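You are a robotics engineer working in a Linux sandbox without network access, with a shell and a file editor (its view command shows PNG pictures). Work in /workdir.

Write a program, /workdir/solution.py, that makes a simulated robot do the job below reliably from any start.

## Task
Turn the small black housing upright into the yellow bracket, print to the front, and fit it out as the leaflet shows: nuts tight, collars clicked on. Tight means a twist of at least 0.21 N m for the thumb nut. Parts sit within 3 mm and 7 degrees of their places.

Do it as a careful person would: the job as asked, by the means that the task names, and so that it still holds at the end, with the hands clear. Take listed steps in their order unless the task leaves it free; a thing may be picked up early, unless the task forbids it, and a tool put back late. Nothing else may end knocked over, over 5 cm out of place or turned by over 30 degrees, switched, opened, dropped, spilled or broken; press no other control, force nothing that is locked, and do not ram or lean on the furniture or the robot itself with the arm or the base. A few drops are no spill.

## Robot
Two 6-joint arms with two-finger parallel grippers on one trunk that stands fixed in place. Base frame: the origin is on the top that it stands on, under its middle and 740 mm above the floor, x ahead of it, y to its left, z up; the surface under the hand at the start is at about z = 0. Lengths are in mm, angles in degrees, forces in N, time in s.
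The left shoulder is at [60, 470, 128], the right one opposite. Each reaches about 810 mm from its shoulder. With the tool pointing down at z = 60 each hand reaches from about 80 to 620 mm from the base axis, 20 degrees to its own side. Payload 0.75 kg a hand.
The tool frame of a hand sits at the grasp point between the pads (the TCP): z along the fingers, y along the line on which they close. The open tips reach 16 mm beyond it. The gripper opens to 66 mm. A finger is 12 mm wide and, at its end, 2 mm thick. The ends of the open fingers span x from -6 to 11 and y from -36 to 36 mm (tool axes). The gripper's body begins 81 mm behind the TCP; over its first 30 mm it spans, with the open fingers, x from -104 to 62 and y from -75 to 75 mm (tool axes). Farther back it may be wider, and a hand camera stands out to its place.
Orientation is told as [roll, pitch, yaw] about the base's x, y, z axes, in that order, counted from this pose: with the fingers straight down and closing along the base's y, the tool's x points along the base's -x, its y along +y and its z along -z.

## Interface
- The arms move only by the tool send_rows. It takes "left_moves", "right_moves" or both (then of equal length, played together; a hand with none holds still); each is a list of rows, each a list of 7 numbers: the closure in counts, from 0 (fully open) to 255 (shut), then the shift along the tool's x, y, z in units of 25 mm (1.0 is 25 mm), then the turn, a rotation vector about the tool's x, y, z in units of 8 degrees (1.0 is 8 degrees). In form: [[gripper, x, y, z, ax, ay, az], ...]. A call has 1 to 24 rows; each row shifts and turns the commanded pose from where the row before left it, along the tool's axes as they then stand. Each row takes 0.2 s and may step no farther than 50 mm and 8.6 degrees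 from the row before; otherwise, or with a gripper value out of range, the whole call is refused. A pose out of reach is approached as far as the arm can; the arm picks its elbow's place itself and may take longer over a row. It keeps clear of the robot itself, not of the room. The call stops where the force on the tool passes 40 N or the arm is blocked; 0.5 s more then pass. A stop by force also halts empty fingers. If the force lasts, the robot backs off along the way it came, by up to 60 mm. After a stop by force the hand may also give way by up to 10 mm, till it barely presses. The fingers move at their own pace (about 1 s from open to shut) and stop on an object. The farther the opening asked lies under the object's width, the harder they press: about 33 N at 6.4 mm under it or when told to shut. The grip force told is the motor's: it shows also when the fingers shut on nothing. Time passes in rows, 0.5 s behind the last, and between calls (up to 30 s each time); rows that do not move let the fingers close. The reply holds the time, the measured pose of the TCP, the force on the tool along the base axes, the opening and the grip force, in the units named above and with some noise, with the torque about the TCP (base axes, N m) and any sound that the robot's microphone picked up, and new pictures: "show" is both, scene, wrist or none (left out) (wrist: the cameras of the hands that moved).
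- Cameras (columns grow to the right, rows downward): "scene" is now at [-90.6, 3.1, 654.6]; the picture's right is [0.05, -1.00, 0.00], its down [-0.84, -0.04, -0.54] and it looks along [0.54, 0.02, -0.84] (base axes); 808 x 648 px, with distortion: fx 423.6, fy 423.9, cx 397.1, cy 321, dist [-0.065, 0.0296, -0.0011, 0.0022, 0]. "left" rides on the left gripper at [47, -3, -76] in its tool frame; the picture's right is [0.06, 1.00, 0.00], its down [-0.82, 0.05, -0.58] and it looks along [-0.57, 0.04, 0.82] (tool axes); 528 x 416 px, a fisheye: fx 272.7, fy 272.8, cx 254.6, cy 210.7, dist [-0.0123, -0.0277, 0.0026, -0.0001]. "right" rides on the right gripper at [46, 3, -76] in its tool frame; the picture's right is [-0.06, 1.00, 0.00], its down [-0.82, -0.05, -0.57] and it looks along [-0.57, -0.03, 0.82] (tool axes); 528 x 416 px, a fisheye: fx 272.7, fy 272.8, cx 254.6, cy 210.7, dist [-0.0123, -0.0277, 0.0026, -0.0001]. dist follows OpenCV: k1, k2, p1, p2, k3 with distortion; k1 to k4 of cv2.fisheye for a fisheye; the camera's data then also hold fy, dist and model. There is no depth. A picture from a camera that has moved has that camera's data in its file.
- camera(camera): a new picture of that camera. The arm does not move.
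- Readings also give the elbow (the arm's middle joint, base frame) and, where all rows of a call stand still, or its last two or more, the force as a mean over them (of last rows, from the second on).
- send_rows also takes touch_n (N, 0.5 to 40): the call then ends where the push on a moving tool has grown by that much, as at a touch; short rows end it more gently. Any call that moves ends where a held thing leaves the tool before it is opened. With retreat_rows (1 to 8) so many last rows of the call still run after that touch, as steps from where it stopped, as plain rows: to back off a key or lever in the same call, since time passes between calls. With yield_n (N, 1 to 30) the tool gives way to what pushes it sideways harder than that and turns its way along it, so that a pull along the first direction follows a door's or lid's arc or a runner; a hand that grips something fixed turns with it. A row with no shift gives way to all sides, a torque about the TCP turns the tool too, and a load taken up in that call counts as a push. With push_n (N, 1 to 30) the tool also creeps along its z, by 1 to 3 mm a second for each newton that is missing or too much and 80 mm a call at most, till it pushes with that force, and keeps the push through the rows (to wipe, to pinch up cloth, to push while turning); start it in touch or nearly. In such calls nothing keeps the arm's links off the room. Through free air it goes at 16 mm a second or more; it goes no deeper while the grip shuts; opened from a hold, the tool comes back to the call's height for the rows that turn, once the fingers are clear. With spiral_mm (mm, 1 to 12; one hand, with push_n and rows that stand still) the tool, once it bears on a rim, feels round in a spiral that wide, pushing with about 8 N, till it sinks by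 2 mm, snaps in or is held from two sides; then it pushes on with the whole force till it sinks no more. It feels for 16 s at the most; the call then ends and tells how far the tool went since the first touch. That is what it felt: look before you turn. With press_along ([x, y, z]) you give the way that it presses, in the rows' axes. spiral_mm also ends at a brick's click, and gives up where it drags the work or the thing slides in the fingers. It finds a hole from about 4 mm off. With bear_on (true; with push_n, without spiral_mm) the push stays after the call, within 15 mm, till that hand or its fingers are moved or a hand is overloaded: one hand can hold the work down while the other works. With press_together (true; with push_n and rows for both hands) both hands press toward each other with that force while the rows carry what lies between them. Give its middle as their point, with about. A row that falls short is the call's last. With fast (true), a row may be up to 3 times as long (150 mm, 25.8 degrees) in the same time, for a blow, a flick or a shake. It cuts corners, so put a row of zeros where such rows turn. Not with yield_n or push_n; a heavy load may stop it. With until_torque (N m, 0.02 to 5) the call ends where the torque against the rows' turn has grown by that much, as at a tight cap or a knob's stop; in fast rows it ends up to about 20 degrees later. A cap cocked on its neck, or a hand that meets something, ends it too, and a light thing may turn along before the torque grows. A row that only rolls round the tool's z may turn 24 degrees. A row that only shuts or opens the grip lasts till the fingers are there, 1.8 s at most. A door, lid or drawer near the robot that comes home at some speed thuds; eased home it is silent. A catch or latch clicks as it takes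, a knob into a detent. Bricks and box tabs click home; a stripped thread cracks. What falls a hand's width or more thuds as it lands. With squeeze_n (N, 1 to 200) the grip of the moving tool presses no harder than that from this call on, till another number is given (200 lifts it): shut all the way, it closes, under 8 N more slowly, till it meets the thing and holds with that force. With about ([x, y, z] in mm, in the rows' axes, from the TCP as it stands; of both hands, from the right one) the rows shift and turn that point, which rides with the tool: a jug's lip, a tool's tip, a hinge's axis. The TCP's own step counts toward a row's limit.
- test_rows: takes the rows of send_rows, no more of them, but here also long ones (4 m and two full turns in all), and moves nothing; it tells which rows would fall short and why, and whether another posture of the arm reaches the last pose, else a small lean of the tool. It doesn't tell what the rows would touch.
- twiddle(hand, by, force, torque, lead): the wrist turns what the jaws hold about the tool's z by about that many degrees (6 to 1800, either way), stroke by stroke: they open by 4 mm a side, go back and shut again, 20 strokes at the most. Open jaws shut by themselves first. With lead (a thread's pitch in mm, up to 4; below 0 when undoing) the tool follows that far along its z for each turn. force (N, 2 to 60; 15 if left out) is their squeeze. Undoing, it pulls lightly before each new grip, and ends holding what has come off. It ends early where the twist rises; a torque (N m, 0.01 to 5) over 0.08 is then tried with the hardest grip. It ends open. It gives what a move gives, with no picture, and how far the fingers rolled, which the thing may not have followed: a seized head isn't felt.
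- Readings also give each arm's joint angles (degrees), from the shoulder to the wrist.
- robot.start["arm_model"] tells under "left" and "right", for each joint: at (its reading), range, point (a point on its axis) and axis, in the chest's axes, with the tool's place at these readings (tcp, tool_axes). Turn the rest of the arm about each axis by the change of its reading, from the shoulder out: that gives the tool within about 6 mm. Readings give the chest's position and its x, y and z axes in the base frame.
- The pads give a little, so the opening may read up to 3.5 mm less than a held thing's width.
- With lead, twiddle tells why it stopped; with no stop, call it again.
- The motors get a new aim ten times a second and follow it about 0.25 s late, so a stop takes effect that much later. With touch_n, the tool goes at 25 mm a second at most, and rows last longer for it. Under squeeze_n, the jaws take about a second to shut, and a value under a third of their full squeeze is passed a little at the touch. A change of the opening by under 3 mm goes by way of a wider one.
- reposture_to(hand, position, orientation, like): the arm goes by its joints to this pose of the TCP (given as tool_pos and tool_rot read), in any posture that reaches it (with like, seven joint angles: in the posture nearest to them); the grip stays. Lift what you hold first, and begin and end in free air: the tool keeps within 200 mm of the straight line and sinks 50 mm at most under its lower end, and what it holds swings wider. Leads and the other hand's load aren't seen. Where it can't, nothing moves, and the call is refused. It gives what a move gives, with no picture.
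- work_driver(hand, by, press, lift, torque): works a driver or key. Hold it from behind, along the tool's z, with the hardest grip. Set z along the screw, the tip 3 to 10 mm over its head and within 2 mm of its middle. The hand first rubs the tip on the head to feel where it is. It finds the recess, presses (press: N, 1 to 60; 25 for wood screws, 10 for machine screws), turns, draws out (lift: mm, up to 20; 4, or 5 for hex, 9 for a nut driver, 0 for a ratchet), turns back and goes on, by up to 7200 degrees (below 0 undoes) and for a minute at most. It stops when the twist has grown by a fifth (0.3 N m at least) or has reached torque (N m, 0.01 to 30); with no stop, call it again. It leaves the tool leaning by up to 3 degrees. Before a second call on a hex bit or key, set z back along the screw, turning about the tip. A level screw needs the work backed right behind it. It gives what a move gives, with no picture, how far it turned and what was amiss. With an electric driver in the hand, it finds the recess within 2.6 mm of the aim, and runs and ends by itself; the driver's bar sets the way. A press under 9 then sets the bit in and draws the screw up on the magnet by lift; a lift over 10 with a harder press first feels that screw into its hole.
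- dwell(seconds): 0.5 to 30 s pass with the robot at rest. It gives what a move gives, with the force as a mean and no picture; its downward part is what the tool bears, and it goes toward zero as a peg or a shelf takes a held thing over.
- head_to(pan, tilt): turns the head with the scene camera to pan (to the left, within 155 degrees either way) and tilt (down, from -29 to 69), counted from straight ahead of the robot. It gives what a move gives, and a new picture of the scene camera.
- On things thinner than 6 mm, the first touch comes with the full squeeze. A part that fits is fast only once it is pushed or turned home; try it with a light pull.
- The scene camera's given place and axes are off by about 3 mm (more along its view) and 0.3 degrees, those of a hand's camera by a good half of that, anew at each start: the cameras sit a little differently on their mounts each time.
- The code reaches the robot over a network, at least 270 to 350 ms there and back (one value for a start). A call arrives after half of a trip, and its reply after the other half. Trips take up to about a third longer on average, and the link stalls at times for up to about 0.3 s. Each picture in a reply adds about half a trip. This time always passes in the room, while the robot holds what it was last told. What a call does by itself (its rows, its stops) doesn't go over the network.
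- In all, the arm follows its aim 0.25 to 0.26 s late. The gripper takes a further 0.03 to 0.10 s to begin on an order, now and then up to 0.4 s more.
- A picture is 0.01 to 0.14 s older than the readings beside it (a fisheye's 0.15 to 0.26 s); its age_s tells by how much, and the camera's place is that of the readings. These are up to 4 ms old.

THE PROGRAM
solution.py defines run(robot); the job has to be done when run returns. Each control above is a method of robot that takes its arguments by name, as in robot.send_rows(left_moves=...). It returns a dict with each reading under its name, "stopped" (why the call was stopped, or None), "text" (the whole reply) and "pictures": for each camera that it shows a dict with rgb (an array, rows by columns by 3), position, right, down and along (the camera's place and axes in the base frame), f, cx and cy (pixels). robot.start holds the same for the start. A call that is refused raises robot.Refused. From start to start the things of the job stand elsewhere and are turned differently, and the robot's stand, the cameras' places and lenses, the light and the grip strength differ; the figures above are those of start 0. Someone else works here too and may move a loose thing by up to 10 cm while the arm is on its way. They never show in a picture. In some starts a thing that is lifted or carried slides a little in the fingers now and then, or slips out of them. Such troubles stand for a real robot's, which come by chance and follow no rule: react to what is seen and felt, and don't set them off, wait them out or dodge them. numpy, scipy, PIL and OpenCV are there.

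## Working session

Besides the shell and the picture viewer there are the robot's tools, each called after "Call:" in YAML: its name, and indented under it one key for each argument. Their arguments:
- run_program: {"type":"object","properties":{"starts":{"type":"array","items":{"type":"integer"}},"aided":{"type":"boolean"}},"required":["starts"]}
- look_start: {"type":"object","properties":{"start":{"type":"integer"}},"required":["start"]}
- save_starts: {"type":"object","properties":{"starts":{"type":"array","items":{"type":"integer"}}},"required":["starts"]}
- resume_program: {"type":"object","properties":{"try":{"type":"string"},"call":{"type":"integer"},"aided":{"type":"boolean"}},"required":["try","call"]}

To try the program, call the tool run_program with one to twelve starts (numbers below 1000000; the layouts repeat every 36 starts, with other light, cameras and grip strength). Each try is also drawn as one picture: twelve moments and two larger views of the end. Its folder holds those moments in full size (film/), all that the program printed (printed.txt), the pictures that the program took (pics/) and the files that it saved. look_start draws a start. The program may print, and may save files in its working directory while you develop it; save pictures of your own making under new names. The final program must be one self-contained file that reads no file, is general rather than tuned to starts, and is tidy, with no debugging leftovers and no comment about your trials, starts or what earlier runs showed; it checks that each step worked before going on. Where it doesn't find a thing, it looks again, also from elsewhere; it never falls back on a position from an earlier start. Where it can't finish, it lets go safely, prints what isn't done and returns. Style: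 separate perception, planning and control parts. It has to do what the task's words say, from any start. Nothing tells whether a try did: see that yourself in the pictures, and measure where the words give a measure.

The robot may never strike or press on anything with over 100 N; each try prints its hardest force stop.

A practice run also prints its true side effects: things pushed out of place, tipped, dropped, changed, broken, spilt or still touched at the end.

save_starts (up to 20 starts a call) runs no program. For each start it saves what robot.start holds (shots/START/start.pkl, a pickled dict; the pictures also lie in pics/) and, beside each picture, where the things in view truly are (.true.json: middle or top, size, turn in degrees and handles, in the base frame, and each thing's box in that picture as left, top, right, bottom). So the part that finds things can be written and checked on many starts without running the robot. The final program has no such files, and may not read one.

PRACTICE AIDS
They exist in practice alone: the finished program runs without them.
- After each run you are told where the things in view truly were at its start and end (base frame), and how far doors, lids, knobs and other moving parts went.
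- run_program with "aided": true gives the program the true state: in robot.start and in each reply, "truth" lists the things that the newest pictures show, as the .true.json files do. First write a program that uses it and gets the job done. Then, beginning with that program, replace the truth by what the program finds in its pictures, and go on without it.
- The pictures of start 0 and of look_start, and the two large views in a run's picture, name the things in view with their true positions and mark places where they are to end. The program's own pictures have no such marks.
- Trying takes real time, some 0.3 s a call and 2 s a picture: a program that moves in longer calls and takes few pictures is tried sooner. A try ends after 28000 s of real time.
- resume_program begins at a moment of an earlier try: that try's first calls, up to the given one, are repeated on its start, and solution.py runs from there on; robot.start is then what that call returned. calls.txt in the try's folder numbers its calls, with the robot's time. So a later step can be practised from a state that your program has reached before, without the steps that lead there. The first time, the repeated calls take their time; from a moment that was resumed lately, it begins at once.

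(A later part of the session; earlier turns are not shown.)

```bash
cd /workdir/dev; wc -l src/* exp/h.py exp/x12.py; cat src/00_head.py src/10_shapes.py src/15_things.py
```

```text
   81 src/00_head.py
   99 src/10_shapes.py
  109 src/15_things.py
  238 src/20_vision.py
   44 src/25_locate.py
   59 src/30_calib.py
  157 src/40_plan.py
  134 src/45_choose.py
   81 src/47_bench.py
  268 src/50_arm.py
  207 src/60_job.py
   95 exp/h.py
   41 exp/x12.py
 1613 total
"""Assemble the cable guide: housing, toe clamps, thumb nuts, spring, slider, spouts and collars.

Lengths are in mm, angles in degrees, poses are 4 x 4 matrices in the base frame.
The file has four parts: geometry, perception, planning and control.
"""
import copy
import itertools
from dataclasses import dataclass, field

import cv2
import numpy as np
from scipy.spatial import ConvexHull
from scipy.spatial.transform import Rotation

# ======================================================================================
# Geometry: poses and the shapes of the things
# ======================================================================================

UP = np.array([0.0, 0.0, 1.0])


def unit(v):
    v = np.asarray(v, float)
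    return v / (np.linalg.norm(v, axis=-1, keepdims=True) + 1e-12)


def turn(vector):
    """Rotation matrix of a rotation vector."""
    return cv2.Rodrigues(np.radians(np.asarray(vector, float)))[0]


def turn_vector(matrix):
    return Rotation.from_matrix(matrix).as_rotvec(degrees=True)


def pose(position=(0, 0, 0), rotation=np.eye(3)):
    out = np.eye(4)
    out[:3, :3], out[:3, 3] = rotation, position
    return out


def inverse(frame):
    return pose(-frame[:3, :3].T @ frame[:3, 3], frame[:3, :3].T)


def carry(frame, points):
    """Points given in a frame, in the frame's parent."""
    return np.asarray(points, float) @ frame[:3, :3].T + frame[:3, 3]


def shifted(frame, by):
    return pose(frame[:3, 3] + by, frame[:3, :3])


def nudge(step, pivot):
    """Rigid motion of a shift step[:3] and a turn step[3:] about a pivot."""
    rotation = turn(step[3:])
    return pose(pivot + step[:3] - rotation @ pivot, rotation)


def difference(goal, start):
    """Shift and turn, along the base axes, that lead from one pose to another."""
    return np.r_[goal[:3, 3] - start[:3, 3], turn_vector(goal[:3, :3] @ start[:3, :3].T)]


def displaced(frame, step):
    return pose(frame[:3, 3] + step[:3], turn(step[3:]) @ frame[:3, :3])


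def heading(vector):
    return float(np.degrees(np.arctan2(vector[1], vector[0])))


def angle_between(a, b):
    return float(np.degrees(np.arccos(np.clip(unit(a) @ unit(b), -1, 1))))


def wrapped(angle):
    return (angle + 180) % 360 - 180


# Typical colours of the surfaces. Only their differences across an edge are used.
COLOURS = {
    'table': (175, 163, 138), 'shade': (80, 72, 56), 'hole': (12, 12, 12), 'finger': (26, 24, 22),
    'yellow': (190, 148, 18),
    'black': (48, 48, 50),
    'orange': (215, 70, 32), 'orange side': (140, 42, 18),
    'brass': (165, 138, 55), 'brass side': (120, 88, 25), 'thread': (55, 38, 12),
    'green': (50, 140, 65), 'green side': (28, 80, 34),
    'white': (235, 230, 222), 'white side': (165, 160, 148),
    'steel': (150, 150, 152), 'steel side': (105, 103, 98),
    'grey': (125, 127, 133), 'grey side': (66, 66, 66),
}
SURFACE = {name: index for index, name in enumerate(COLOURS)}


class Solid:
    """Convex body between two matching outlines; the faces that look along `face` have the colour `top`."""

    def __init__(self, lower, upper, top, side=None, face=UP):
        lower, upper = np.asarray(lower, float), np.asarray(upper, float)
        self.corners = np.vstack([lower, upper])
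        planes = np.unique(np.round(ConvexHull(self.corners).equations, 6), axis=0)
        self.normals, self.offsets = planes[:, :3], planes[:, 3]
        side = side or (top + ' side' if top + ' side' in SURFACE else top)
        self.surfaces = np.where(self.normals @ face > 0.6, SURFACE[top], SURFACE[side])
        self.edges = [(a, b) for ring in (lower, upper) for a, b in zip(ring, np.roll(ring, 1, 0))]
        self.edges += list(zip(lower, upper))
        self.centre = (self.corners.min(0) + self.corners.max(0)) / 2
        self.radius = np.linalg.norm(self.corners - self.centre, axis=1).max()

    def cast(self, origin, rays):
        """Indices of the rays that hit, with the distance and the surface met."""
        to_centre = self.centre - origin
        near = np.flatnonzero((rays @ to_centre) ** 2 > to_centre @ to_centre - self.radius ** 2)
        slope = rays[near] @ self.normals.T
        reach = -(self.normals @ origin + self.offsets) / np.where(np.abs(slope) < 1e-9, 1e-9, slope)
        entry = np.where(slope < -1e-9, reach, -np.inf)
        depth = entry.max(1)
        hit = (depth > 0) & (depth < np.where(slope >= -1e-9, reach, np.inf).min(1))
        return near[hit], depth[hit], self.surfaces[entry[hit].argmax(1)]

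    def distance(self, points):
        """A lower bound of the distance to points, negative inside."""
        return (points @ self.normals.T + self.offsets).max(1)


class Shape:
    """Union of solids, with sample points along their edges; the true edges may lie `rough` off these."""

    def __init__(self, solids, spacing, rough=0.0):
        self.solids, self.rough = solids, rough
        points, tangents = [], []
        for a, b in (edge for solid in solids for edge in solid.edges):
            length = np.linalg.norm(b - a)
            if length > 0.3:
                count = max(1, round(length / spacing))
                points.append(a + np.outer((np.arange(count) + 0.5) / count, b - a))
                tangents.append(np.tile((b - a) / length, (count, 1)))
        self.points, self.tangents = np.vstack(points), np.vstack(tangents)

    def around(self, middle, radius):
        """The same shape with only the sample points near a place."""
        part, near = copy.copy(self), np.linalg.norm(self.points - middle, axis=1) < radius
        part.points, part.tangents = self.points[near], self.tangents[near]
        return part


def prism(outline, low, high, top, side=None):
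    return Solid([(x, y, low) for x, y in outline], [(x, y, high) for x, y in outline], top, side)


def rectangle(x0, x1, y0, y1):
    return [(x0, y0), (x1, y0), (x1, y1), (x0, y1)]


def arc(x, y, radius, start=0, end=360, count=32):
    angles = np.radians(np.linspace(start, end, count, endpoint=end - start < 360))
    return list(zip(x + radius * np.cos(angles), y + radius * np.sin(angles)))


def rounded(x0, x1, y0, y1, radius):
    corners = rectangle(x0 + radius, x1 - radius, y0 + radius, y1 - radius)
    return [point for n, (x, y) in enumerate(corners) for point in arc(x, y, radius, 180 + 90 * n, 270 + 90 * n, 3)]


def cylinder(radius, low, high, top, side=None, y=0.0, x=0.0):
    return prism(arc(x, y, radius, count=32 if radius > 6 else 16), low, high, top, side)


def spot(radius, height, colour, y=0.0, x=0.0):
    """A round mark on a top face, such as the mouth of a hole."""
    return cylinder(radius, height - 0.1, height + radius * 0.002 + 0.02 / radius, colour, colour, y, x)


def slab(outline, front, back, top, side=None):
    """Prism along x with an outline in y and z; the face to the front has the colour `top`."""
    return Solid([(front, y, z) for y, z in outline], [(back, y, z) for y, z in outline], top, side, (-1, 0, 0))


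# The bracket's frame: origin under its middle, FRONT toward -x. The housing's frame: origin in the
# middle of its underside, print toward -x, tall tower toward +y.
POCKET_FLOOR = 12.0
WALL_TOP = 52.0
PEDESTAL_TOP = 60.6
STUD_Y, STUD_TOP = 105.1, 89.6
TALL_MOUTH = np.array([0.0, 30.0, 174.0])
SHORT_MOUTH = np.array([0.0, -30.0, 118.4])
CLAMP_HOLE = 18.0
FINGER_TIP = 16.0
TIP = np.array([3.0, 0.0, FINGER_TIP])  # the middle between the finger tips, in the tool frame
FULL_OPENING = 66.0


def bracket_shape():
    solids = [prism(rectangle(-50, 50, -135, 135), 2.5, 12.2, 'yellow')]
    for s in (-1, 1):
        solids += [prism(rectangle(-15.6, 15.6, s * 66, s * 122.1), 12.2, PEDESTAL_TOP, 'yellow'),
                   prism(rectangle(-24.4, 24.4, s * 52, s * 64.6), 12.2, WALL_TOP, 'yellow'),
                   prism(rectangle(s * 20.4, s * 24.4, -52, 52), 12.2, WALL_TOP - 0.1, 'yellow'),
                   cylinder(3.65, PEDESTAL_TOP, STUD_TOP, 'steel', 'steel', y=s * STUD_Y)]
        for t in (-1, 1):
            solids += [spot(4.5, 12.2, 'steel', s * 120, t * 36.4),
                       prism(rectangle(t * 12, t * 15.7, s * 67.4, s * 78.2), PEDESTAL_TOP, 65, 'yellow')]
    return Shape(solids, 4)


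def housing_shape():
    wide, thick = 49.5, 18.7
    belly = arc(wide - 5.5, 5.5, 5.5, 270, 360, 4) + rectangle(-wide, wide, 0, 84.3)[2:] + arc(35 - wide, 35, 35, 180, 270, 9)
    solids = [slab(belly, -thick, thick, 'black'),
              prism(rounded(-thick, thick, 10.7, wide, 2.5), 84.3, 159.8, 'black'),
              prism(rounded(-thick, thick, -wide, -10.7, 2.5), 84.3, 104.1, 'black'),
              slab(rectangle(-63.5, 63.5, 39.8, 47.3), -8.5, 8.5, 'black'),
              slab(rectangle(-40.1, 38.9, 46, 78.8), -thick - 0.02, 0.1 - thick, 'orange', 'orange')]
    for _, y, z in (TALL_MOUTH, SHORT_MOUTH):
        solids += [cylinder(15.4, z - 14.3, z, 'black', y=y), spot(11.45, z, 'hole', y)]
    for s, z in ((1, 63), (1, 91), (1, 142), (-1, 63), (-1, 91)):
        solids.append(slab(rectangle(s * (wide - 1), s * (wide + 1.8), z - 6, z + 6), -7.3, 7.3, 'orange', 'orange'))
    return Shape(solids, 3)


def robot_shape(shoulders):
    """The post of the scene camera and the feet of the arms."""
    solids = [cylinder(50, 0, 45, 'grey'), cylinder(42, 45, 85, 'grey'),
              Solid([(x, y, 85) for x, y in arc(-4, 0, 25, count=12)], [(x, y, 600) for x, y in arc(-131, 0, 25, count=12)], 'grey')]
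    for x, y, _ in shoulders:
        plate = [(x + a * s, y + b * t) for a, b in ((102, 26), (26, 102)) for s in (-1, 1) for t in (-1, 1)]
        plate.sort(key=lambda corner: heading(np.subtract(corner, (x, y))))
        solids += [prism(plate, 0, 20, 'black'), cylinder(70, 20, 80, 'black', y=y, x=x), cylinder(58, 80, 160, 'black', y=y, x=x),
                   prism(rectangle(x - 240, x - 50, y - 48, y + 48), 0, 80, 'black')]
    return Shape(solids, 50)


def finger_shape(opening):
    """Both fingers in the tool frame."""
    solids = []
    for s in (-1, 1):
        def at(x, y, z):
            return x, s * (opening / 2 + y), z
        solids += [Solid([at(8.3, 0.5, FINGER_TIP), at(-1.7, 0.5, FINGER_TIP), at(-1.7, 2.2, FINGER_TIP), at(8.3, 2.2, FINGER_TIP)],
                         [at(20.3, 5, -45), at(-25, 7.3, -45), at(-25, 29.5, -45), at(20.3, 29.5, -45)], 'finger'),
                   prism(rectangle(-25, 25, s * (opening / 2 + 7.5), s * (opening / 2 + 45)), -75, -45, 'finger')]
    return Shape(solids, 3)


def ring_shape(radius, height, bore, colour, inside):
    return Shape([cylinder(radius, 0, height, colour), spot(bore, height, inside)], 3)


@dataclass(frozen=True, eq=False)
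class Kind:
    """A sort of thing. Its frame has the origin in the middle of its underside."""
    name: str
    shape: Shape
    height: float
    radius: float         # of a circle round it, seen from above
    width: float = 0.0    # between the fingers
    grip: tuple = (0, 0, 0)  # the point that the finger tips go to
    round: bool = True
    depth_doubt: float = 1.2  # how well its size in a hand's picture tells its distance


BRACKET = bracket_shape()
# The leaflet stands like a tent. Its frame: origin under the middle of its lower front edge, print toward -x.
LEAFLET = Shape([Solid([(x, y, 0) for x, y in rectangle(0, 193, -210, 210)],
                       [(x, y, 265) for x, y in rectangle(132, 138, -210, 210)], 'white', 'white')], 10)
HOUSING = Kind('housing', housing_shape(), 174, 64, 41.5, (0, 30, 128), round=False)
CLAMP = Kind('toe clamp', Shape([prism(rectangle(-34, 34, -11, 11), 0, 12, 'steel', 'shade'),
                                 spot(5.4, 12, 'hole', x=CLAMP_HOLE)], 2), 12, 36, 22, (16, 0, 4), round=False)
NUT = Kind('thumb nut', Shape([cylinder(8, 0, 6, 'brass'), cylinder(14.6, 6, 16, 'brass'), spot(4.6, 16, 'thread')], 3, rough=0.4),
           16, 15, 30, (0, 0, 4), depth_doubt=3.0)
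SPRING = Kind('spring', ring_shape(10.2, 45, 6.5, 'green', 'green side'), 45, 11, 21, (0, 0, 32))
SLIDER = Kind('slider', ring_shape(11, 14, 6, 'white', 'white side'), 14, 11, 22, (0, 0, 7.5))
SPOUT = Kind('hose spout', Shape([cylinder(11, 0, 14, 'grey'), cylinder(15.5, 14, 17, 'grey'), cylinder(10.2, 17, 50, 'grey'),
                                  spot(7, 50, 'hole')], 3, rough=0.2), 50, 16, 20, (0, 0, 30))
COLLAR = Kind('collar', ring_shape(20, 20.5, 11.4, 'orange', 'orange side'), 20.5, 20, 40, (0, 0, 8))


@dataclass(eq=False)
class Thing:
    kind: Kind
    pose: np.ndarray

    @property
    def body(self):
        return self.kind.shape, self.pose
```

```bash
cd /workdir/dev; cat src/20_vision.py src/25_locate.py src/30_calib.py
```

```text
# ======================================================================================
# Perception
# ======================================================================================

def tone(rgb):
    """Brightness, redness and yellowness."""
    r, g, b = np.moveaxis(np.asarray(rgb, np.float32), -1, 0)
    total = (r + g + b + 30) / 3
    return np.stack([total / 300, (r - g) / total, (0.3 * r + 0.7 * g - b) / total], -1)


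PAINT = np.array(list(COLOURS.values()), float)
SHINY = [SURFACE['steel'], SURFACE['steel side'], SURFACE['brass']]


class Picture:
    """A camera picture with its lens and its pose."""

    def __init__(self, data):
        self.rgb = np.asarray(data['rgb'])
        left, _, right = np.linalg.svd(np.column_stack([data['right'], data['down'], data['along']]))
        self.pose = pose(data['position'], left @ right)
        self.focal = np.array([data['f'], data.get('fy', data['f'])])
        self.middle = np.array([data['cx'], data['cy']])
        self.k = np.r_[data.get('dist', ()), np.zeros(5)]
        self.fisheye = data.get('model') == 'fisheye'
        self.smooth = cv2.GaussianBlur(self.rgb.astype(np.float32), (0, 0), 0.6)
        self.tone = tone(self.smooth)

    def project(self, points):
        local = carry(inverse(self.pose), points)
        k = self.k
        if self.fisheye:
            off_axis = np.hypot(local[..., 0], local[..., 1]) + 1e-9
            angle = np.minimum(np.arctan2(off_axis, local[..., 2]), 1.5)
            return local[..., :2] * (angle * self._bulge(angle) / off_axis)[..., None] * self.focal + self.middle
        return self._distort(local[..., :2] / np.maximum(local[..., 2:], 1.0)) * self.focal + self.middle

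    def _bulge(self, angle):
        return np.polyval([*self.k[3::-1], 1.0], angle ** 2)

    def _distort(self, flat):
        k1, k2, p1, p2, k3 = self.k[:5]
        x, y = flat[..., 0], flat[..., 1]
        r2 = x * x + y * y
        gain = 1 + r2 * (k1 + r2 * (k2 + r2 * k3))
        return np.stack([x * gain + 2 * p1 * x * y + p2 * (r2 + 2 * x * x),
                         y * gain + p1 * (r2 + 2 * y * y) + 2 * p2 * x * y], -1)

    def rays(self, pixels):
        seen = (np.asarray(pixels, float) - self.middle) / self.focal
        if self.fisheye:
            radius = np.linalg.norm(seen, axis=-1, keepdims=True) + 1e-9
            angle = radius
            for _ in range(12):
                angle = np.minimum(radius / self._bulge(angle), 1.5)
            local = np.concatenate([seen / radius * np.sin(angle), np.cos(angle)], -1)
        else:
            flat = seen
            for _ in range(8):
                flat = flat + seen - self._distort(flat)
            local = unit(np.concatenate([flat, np.ones_like(flat[..., :1])], -1))
        return local @ self.pose[:3, :3].T

    def on_plane(self, pixels, height):
        rays, eye = self.rays(pixels), self.pose[:3, 3]
        return eye + rays * ((height - eye[2]) / rays[..., 2:])

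    def shows(self, pixels, margin=4):
        height, width = self.rgb.shape[:2]
        inside = np.all((pixels > margin) & (pixels < np.array([width, height]) - 1 - margin), -1)
        if self.fisheye:
            inside &= np.linalg.norm((pixels - self.middle) / self.focal, axis=-1) < 0.92
        return inside

    @staticmethod
    def sample(image, pixels):
        grid = np.asarray(pixels, np.float32)
        return cv2.remap(image, grid[..., 0], grid[..., 1], cv2.INTER_LINEAR, borderMode=cv2.BORDER_REPLICATE)


def surfaces_met(eye, rays, bodies):
    """The surface that each ray meets first, and the index of its body (-1 for the table)."""
    depth = np.full(len(rays), np.inf)
    surface = np.full(len(rays), SURFACE['table'])
    owner = np.full(len(rays), -1)
    for number, (shape, frame) in enumerate(bodies):
        origin, local = carry(inverse(frame), eye), rays @ frame[:3, :3]
        for solid in shape.solids:
            index, distance, met = solid.cast(origin, local)
            nearer = distance < depth[index]
            index = index[nearer]
            depth[index], surface[index], owner[index] = distance[nearer], met[nearer], number
    return surface, owner


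@dataclass
class Outline:
    """Edge points that should be visible, with their picture normals and the change of tone across them."""
    points: np.ndarray
    normals: np.ndarray
    change: np.ndarray  # direction in which the tone changes across the edge
    gauge: np.ndarray   # weights of red, green and blue that measure this change, 1 when in full
    shiny: np.ndarray   # whether one side is metal, which may be the brighter or the darker
    body: np.ndarray


def visible_outline(picture, bodies, others, clear=3.0):
    """The edges of `bodies` that part two different surfaces, as far as no other body hides them."""
    points = np.vstack([carry(frame, shape.points) for shape, frame in bodies])
    tangents = np.vstack([shape.tangents @ frame[:3, :3].T for shape, frame in bodies])
    body = np.concatenate([np.full(len(shape.points), n) for n, (shape, _) in enumerate(bodies)])
    pixels = picture.project(points)
    along = picture.project(points + 0.5 * tangents) - pixels
    normals = unit(along) @ np.array([[0.0, 1.0], [-1.0, 0.0]])
    eye, everything = picture.pose[:3, 3], list(bodies) + list(others)

    def probe(index, offsets):
        spots = pixels[index] + np.multiply.outer(offsets, normals[index])
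        surface, owner = surfaces_met(eye, picture.rays(spots.reshape(-1, 2)), everything)
        return surface.reshape(len(offsets), -1), owner.reshape(len(offsets), -1)

    keep = np.flatnonzero(picture.shows(pixels) & (np.linalg.norm(along, axis=1) > 0.05))
    close, owner = probe(keep, [-0.03, 0.03])
    parts = (close[0] != close[1]) & np.any(owner == body[keep], 0)
    keep, close = keep[parts], close[:, parts]
    wide, _ = probe(keep, [-1.2, 1.2, -clear, clear])
    plain = np.all(wide[:2] == close, 0)
    plain &= np.all(wide != SURFACE['finger'], 0) | np.any(close == SURFACE['finger'], 0) & (clear == 0)
    keep, close = keep[plain], close[:, plain]
    change = tone(PAINT[close[1]]) - tone(PAINT[close[0]])
    shiny = np.isin(close, SHINY).any(0) & (np.abs(change[:, 0]) < 0.2)
    change[shiny, 0] = 0.12
    middle = PAINT[close].mean(0)
    gauge = np.einsum('nkc,nc->nk', tone(middle[:, None] + np.eye(3)) - tone(middle)[:, None], unit(change))
    gauge /= np.linalg.norm(change, axis=1, keepdims=True) + 0.1
    return Outline(points[keep], normals[keep], unit(change), gauge, shiny, body[keep])


def edge_strength(picture, outline, spots, span, pick=slice(None)):
    """How much the picture changes at `spots` (point, trial, 2) in the way that each edge should; 1 is in full."""
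    def across(image, distance):
        step = distance * outline.normals[pick, None, :]
        return picture.sample(image, spots + step) - picture.sample(image, spots - step)

    shiny = outline.shiny[pick]
    amount = np.einsum('ntc,nc->nt', across(picture.smooth, span), outline.gauge[pick])
    seen = across(picture.tone, max(span, 1.6))
    darker = np.minimum(across(picture.tone[..., 0], span), 0) * shiny[:, None]
    amount -= 1800 * darker * outline.gauge[pick].mean(1, keepdims=True).clip(0)
    seen[shiny, :, 0] = np.abs(seen[shiny, :, 0])
    agreement = np.einsum('ntc,nc->nt', unit(seen), outline.change[pick])
    return np.maximum(amount, 0) * np.clip(2.5 * agreement - 0.75, 0, 1)


def best_shift(picture, outline, reach):
    """The shift of the whole outline, in pixels, that lays it best on the picture's edges."""
    pick = np.linspace(0, len(outline.points) - 1, min(len(outline.points), 160)).astype(int)
    steps = np.arange(-reach, reach + 0.1, 2.0 if reach > 12 else 1.0)
    shifts = np.stack(np.meshgrid(steps, steps), -1).reshape(-1, 2)
    strength = edge_strength(picture, outline, picture.project(outline.points[pick])[:, None, :] + shifts, 2.5, pick)
    score = (strength / (strength + 0.3)).mean(0)
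    return shifts[np.argmax(score * (1 - 0.15 * (shifts ** 2).sum(1) / reach ** 2))]


def nearest_edges(picture, pixels, outline, reach):
    """For each outline point, the offset of its edge along the normal and that edge's weight."""
    offsets = np.arange(-reach - 0.5, reach + 0.6, 0.5)
    spots = pixels[:, None, :] + offsets[:, None] * outline.normals[:, None, :]
    strength = edge_strength(picture, outline, spots, 0.9)
    before, here, after = strength[:, :-2], strength[:, 1:-1], strength[:, 2:]
    quality = ((here >= before) & (here > after)) * here ** 2 / (here ** 2 + 0.1 ** 2)
    best = np.argmax(quality * np.abs(here) ** 0.4 * np.exp(-0.4 * (offsets[1:-1] / reach) ** 2), 1)
    row = np.arange(len(best))
    before, here, after = before[row, best], here[row, best], after[row, best]
    fine = 0.25 * (after - before) / np.maximum(2 * here - before - after, 1e-6)
    return offsets[1:-1][best] + np.clip(fine, -0.25, 0.25), quality[row, best]


@dataclass
class Fit:
    motion: np.ndarray       # takes the bodies from where they were thought to be to where they are seen
    score: float             # share of the expected edges that the picture shows
    count: int               # number of expected edge points
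    information: np.ndarray  # what the edges tell of the shift and turn about the pivot
    evidence: np.ndarray     # the information times the shift and turn that the edges alone would give
    step: np.ndarray         # the motion as a shift and a turn about the pivot


def fit_edges(picture, bodies, others, pivot, spread, search=0, reaches=(6, 4, 2.5, 2), clear=3.0, depth_doubt=0.0, start=np.zeros(6)):
    """Moves the bodies, as one, onto their edges in the picture.

    `spread` is the prior uncertainty (deviations or a covariance) of the shift and turn about `pivot`,
    `search` how many pixels off the bodies may be at first, and `depth_doubt` how well at best their
    apparent size tells their distance.
    """
    pivot = np.asarray(pivot, float)
    sight = np.r_[depth_doubt * unit(pivot - picture.pose[:3, 3]), 0, 0, 0]
    spread = np.asarray(spread, float)
    prior = np.linalg.inv(spread if spread.ndim == 2 else np.diag(spread ** 2))
    step, information, score, count = start, np.zeros((6, 6)), 0.0, 0
    rough = max(shape.rough for shape, _ in bodies)

    def pixels_and_slopes(points):
        here = picture.project(carry(nudge(step, pivot), points))
        return here, np.stack([(picture.project(carry(nudge(step + 0.01 * axis, pivot), points)) - here) / 0.01
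                               for axis in np.eye(6)], -1)

    for reach in ([None] if search else []) + list(reaches):
        motion = nudge(step, pivot)
        outline = visible_outline(picture, [(shape, motion @ frame) for shape, frame in bodies], others, clear)
        count = len(outline.points)
        if count < 10:
            return Fit(motion, 0.0, count, np.zeros((6, 6)), np.zeros(6), step)
        points = carry(inverse(motion), outline.points)
        pixels, slopes = pixels_and_slopes(points)
        if reach is None:
            slopes = slopes.reshape(-1, 6)
            wanted = np.tile(best_shift(picture, outline, search), count)
            step = step + np.linalg.solve(slopes.T @ slopes / count + prior, slopes.T @ wanted / count)
            continue
        offsets, quality = nearest_edges(picture, pixels, outline, reach)
        slopes = np.einsum('nc,ncp->np', outline.normals, slopes)
        change = np.zeros(6)
        for width in np.geomspace(reach, max(0.6, reach / 5), 6):
            weights = quality / (1 + ((offsets - slopes @ change) / width) ** 2) ** 2
            weights *= min(1.0, 100 / count) / max(0.5, width) ** 2
            information = slopes.T @ (weights[:, None] * slopes)
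            change = np.linalg.solve(information + prior, slopes.T @ (weights * offsets) - prior @ step)
        step = step + change
        near = np.abs(offsets - slopes @ change) < 1.2 + rough * np.linalg.norm(slopes[:, :3], axis=1)
        score = float(np.mean(np.minimum(1, 2 * quality) * near))
    soften = np.linalg.inv(np.eye(6) + information @ np.outer(sight, sight))
    information, evidence = soften @ information, soften @ (information + prior) @ step
    step = np.linalg.solve(information + prior, evidence)
    return Fit(nudge(step, pivot), score, count, information, evidence, step)


def fit_resting(picture, thing, others):
    """Fits a thing that rests on the table; its height is left a little free, for the camera's is not sure."""
    turning = 0.01 if thing.kind.round and thing.pose[2, 2] > 0.9 else 3.0
    return fit_edges(picture, [thing.body], others, thing.pose[:3, 3], [6, 6, 1.5, 0.3, 0.3, turning], search=18,
                     depth_doubt=1.5 * thing.kind.depth_doubt)


def fit_held(picture, kind, in_hand, others):
    """The pose in the hand of a thing that may have slid along the fingers or turned about their line, and its score."""
    axes = np.kron(np.eye(2), picture.tool[:3, :3])
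    snug, loose = np.array([1.0, 0.3, 1.0, 0.5, 1.5, 0.5]), np.array([3, 0.4, 4, 0.7, 6, 0.7])
    best = (-np.inf, in_hand, 0.0)
    for angle, spread in [(0, snug)] + [(angle, loose) for angle in (0, 10, -10, 20, -20, 32, -32, 45, -45)]:
        start = picture.tool @ nudge(np.r_[0, 0, 0, 0, angle, 0], TIP / 2) @ in_hand
        fit = fit_edges(picture, [(kind.shape, start)], others, carry(picture.tool, TIP / 2),
                        axes @ np.diag(spread ** 2) @ axes.T, search=4 * spread[2], depth_doubt=kind.depth_doubt)
        strain = np.linalg.norm(axes.T @ fit.step / spread)
        merit = fit.score - 0.05 * max(0, strain - 2) - 0.002 * abs(angle) - 0.04 * (spread is loose)
        if merit > best[0]:
            best = (merit, inverse(picture.tool) @ fit.motion @ start, fit.score)
        if merit > 0.55:
            break
    return best[1:]


def fit_fingers(picture, opening, doubt):
    """Fits the open fingers in a picture whose pose is given in the tool frame."""
    fingers, best = [(finger_shape(opening), pose())], None
    starts = itertools.product((0, -3, 3), repeat=3) if doubt[1, 1] > 1 else [(0, 0, 0)]
    for start in sorted(starts, key=np.linalg.norm):
        fit = fit_edges(picture, fingers, [], TIP, doubt, clear=0, start=np.r_[start, 0, 0, 0])
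        best = fit if best is None or fit.score > best.score else best
        if best.score > 0.75:
            break
    return best


def fit_tower(picture, housing, side, others):
    """Fits the top of the tower on one side of the housing, which has some play in the bracket."""
    mouth = TALL_MOUTH if side > 0 else SHORT_MOUTH
    return fit_edges(picture, [(HOUSING.shape.around(mouth, 36), housing.pose)], others, carry(housing.pose, mouth),
                     [1.5, 1.5, 0.3, 0.1, 0.1, 0.7], search=6, reaches=(3, 2.5, 2))


class PoseError:
    """Kalman filter for how far a tool truly lies from its reading.

    The error is linear in offsets, scale errors and sag of the joints, an offset of the whole arm and one of
    the tool; the rest is a local term that fades with the distance from the last observation.
    """
    SPREAD = np.r_[0.8, 0.8, 1.0, 2.0, 2.0, 2.0,  [0.5] * 6,  0.2, 0.4, 0.3, 0.6,  3.0, 3.0, 2.0,  1.0, 1.0, 1.0, 0.5, 0.5, 0.5,
                   0.7, 0.7, 0.7, 0.15, 0.15, 0.15]
    USUAL_JOINTS = np.array([60.0, 20.0, 70.0, 0.0, 80.0, 0.0])

    def __init__(self, linkage):
        self.linkage = linkage
        self.state = np.zeros(len(self.SPREAD))
        self.covariance = np.diag(self.SPREAD ** 2)
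        self.last_seen = pose()

    def _fading(self, reading):
        step = difference(reading, self.last_seen)
        return np.exp(-np.linalg.norm(step[:3]) / 150 - np.linalg.norm(step[3:]) / 90)

    def _terms(self, reading):
        posture, tcp = self.linkage.posture(reading), reading[:3, 3]
        joints = np.vstack([np.radians(np.cross(posture.axes, tcp - posture.points)).T, posture.axes.T])
        _, shoulder, elbow, wrist = posture.points[:4]
        weights = (((shoulder + elbow) / 2, 8, 1), ((elbow + wrist) / 2, 8, 2), (wrist + 0.35 * (tcp - wrist), 9, 4))
        torques = [sum(np.cross(place - posture.points[j], -weight * UP) @ posture.axes[j] / 1000
                       for place, weight, last in weights if j <= last) for j in range(1, 5)]
        usual = self.USUAL_JOINTS * [-np.sign(shoulder[1]), 1, 1, 1, 1, 1]
        return np.hstack([joints, joints * np.radians(posture.joints - usual), joints[:, 1:5] * torques, np.eye(6)[:, :3],
                          np.kron(np.eye(2), reading[:3, :3]), np.eye(6)])

    def _carried_to(self, reading):
        keep = np.r_[np.ones(len(self.state) - 6), np.full(6, self._fading(reading))]
        return keep * self.state, self.covariance * np.outer(keep, keep) + np.diag((1 - keep ** 2) * self.SPREAD ** 2)

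    def true(self, reading):
        return displaced(reading, self._terms(reading) @ self._carried_to(reading)[0])

    def reading(self, true):
        reading = true
        for _ in range(2):
            reading = displaced(reading, difference(true, self.true(reading)))
        return reading

    def doubt(self, reading):
        """Covariance of the true pose."""
        terms = self._terms(reading)
        return terms @ self._carried_to(reading)[1] @ terms.T

    def learn(self, reading, information, evidence, noise):
        """Takes in that the true pose lies off the estimate by x, where information @ x = evidence."""
        terms = self._terms(reading)
        state, covariance = self._carried_to(reading)
        soften = np.linalg.inv(np.eye(6) + information @ np.diag(np.square(noise)))
        self.covariance = np.linalg.inv(np.linalg.inv(covariance) + terms.T @ soften @ information @ terms)
        self.state = state + self.covariance @ terms.T @ soften @ evidence
        self.last_seen = reading
```

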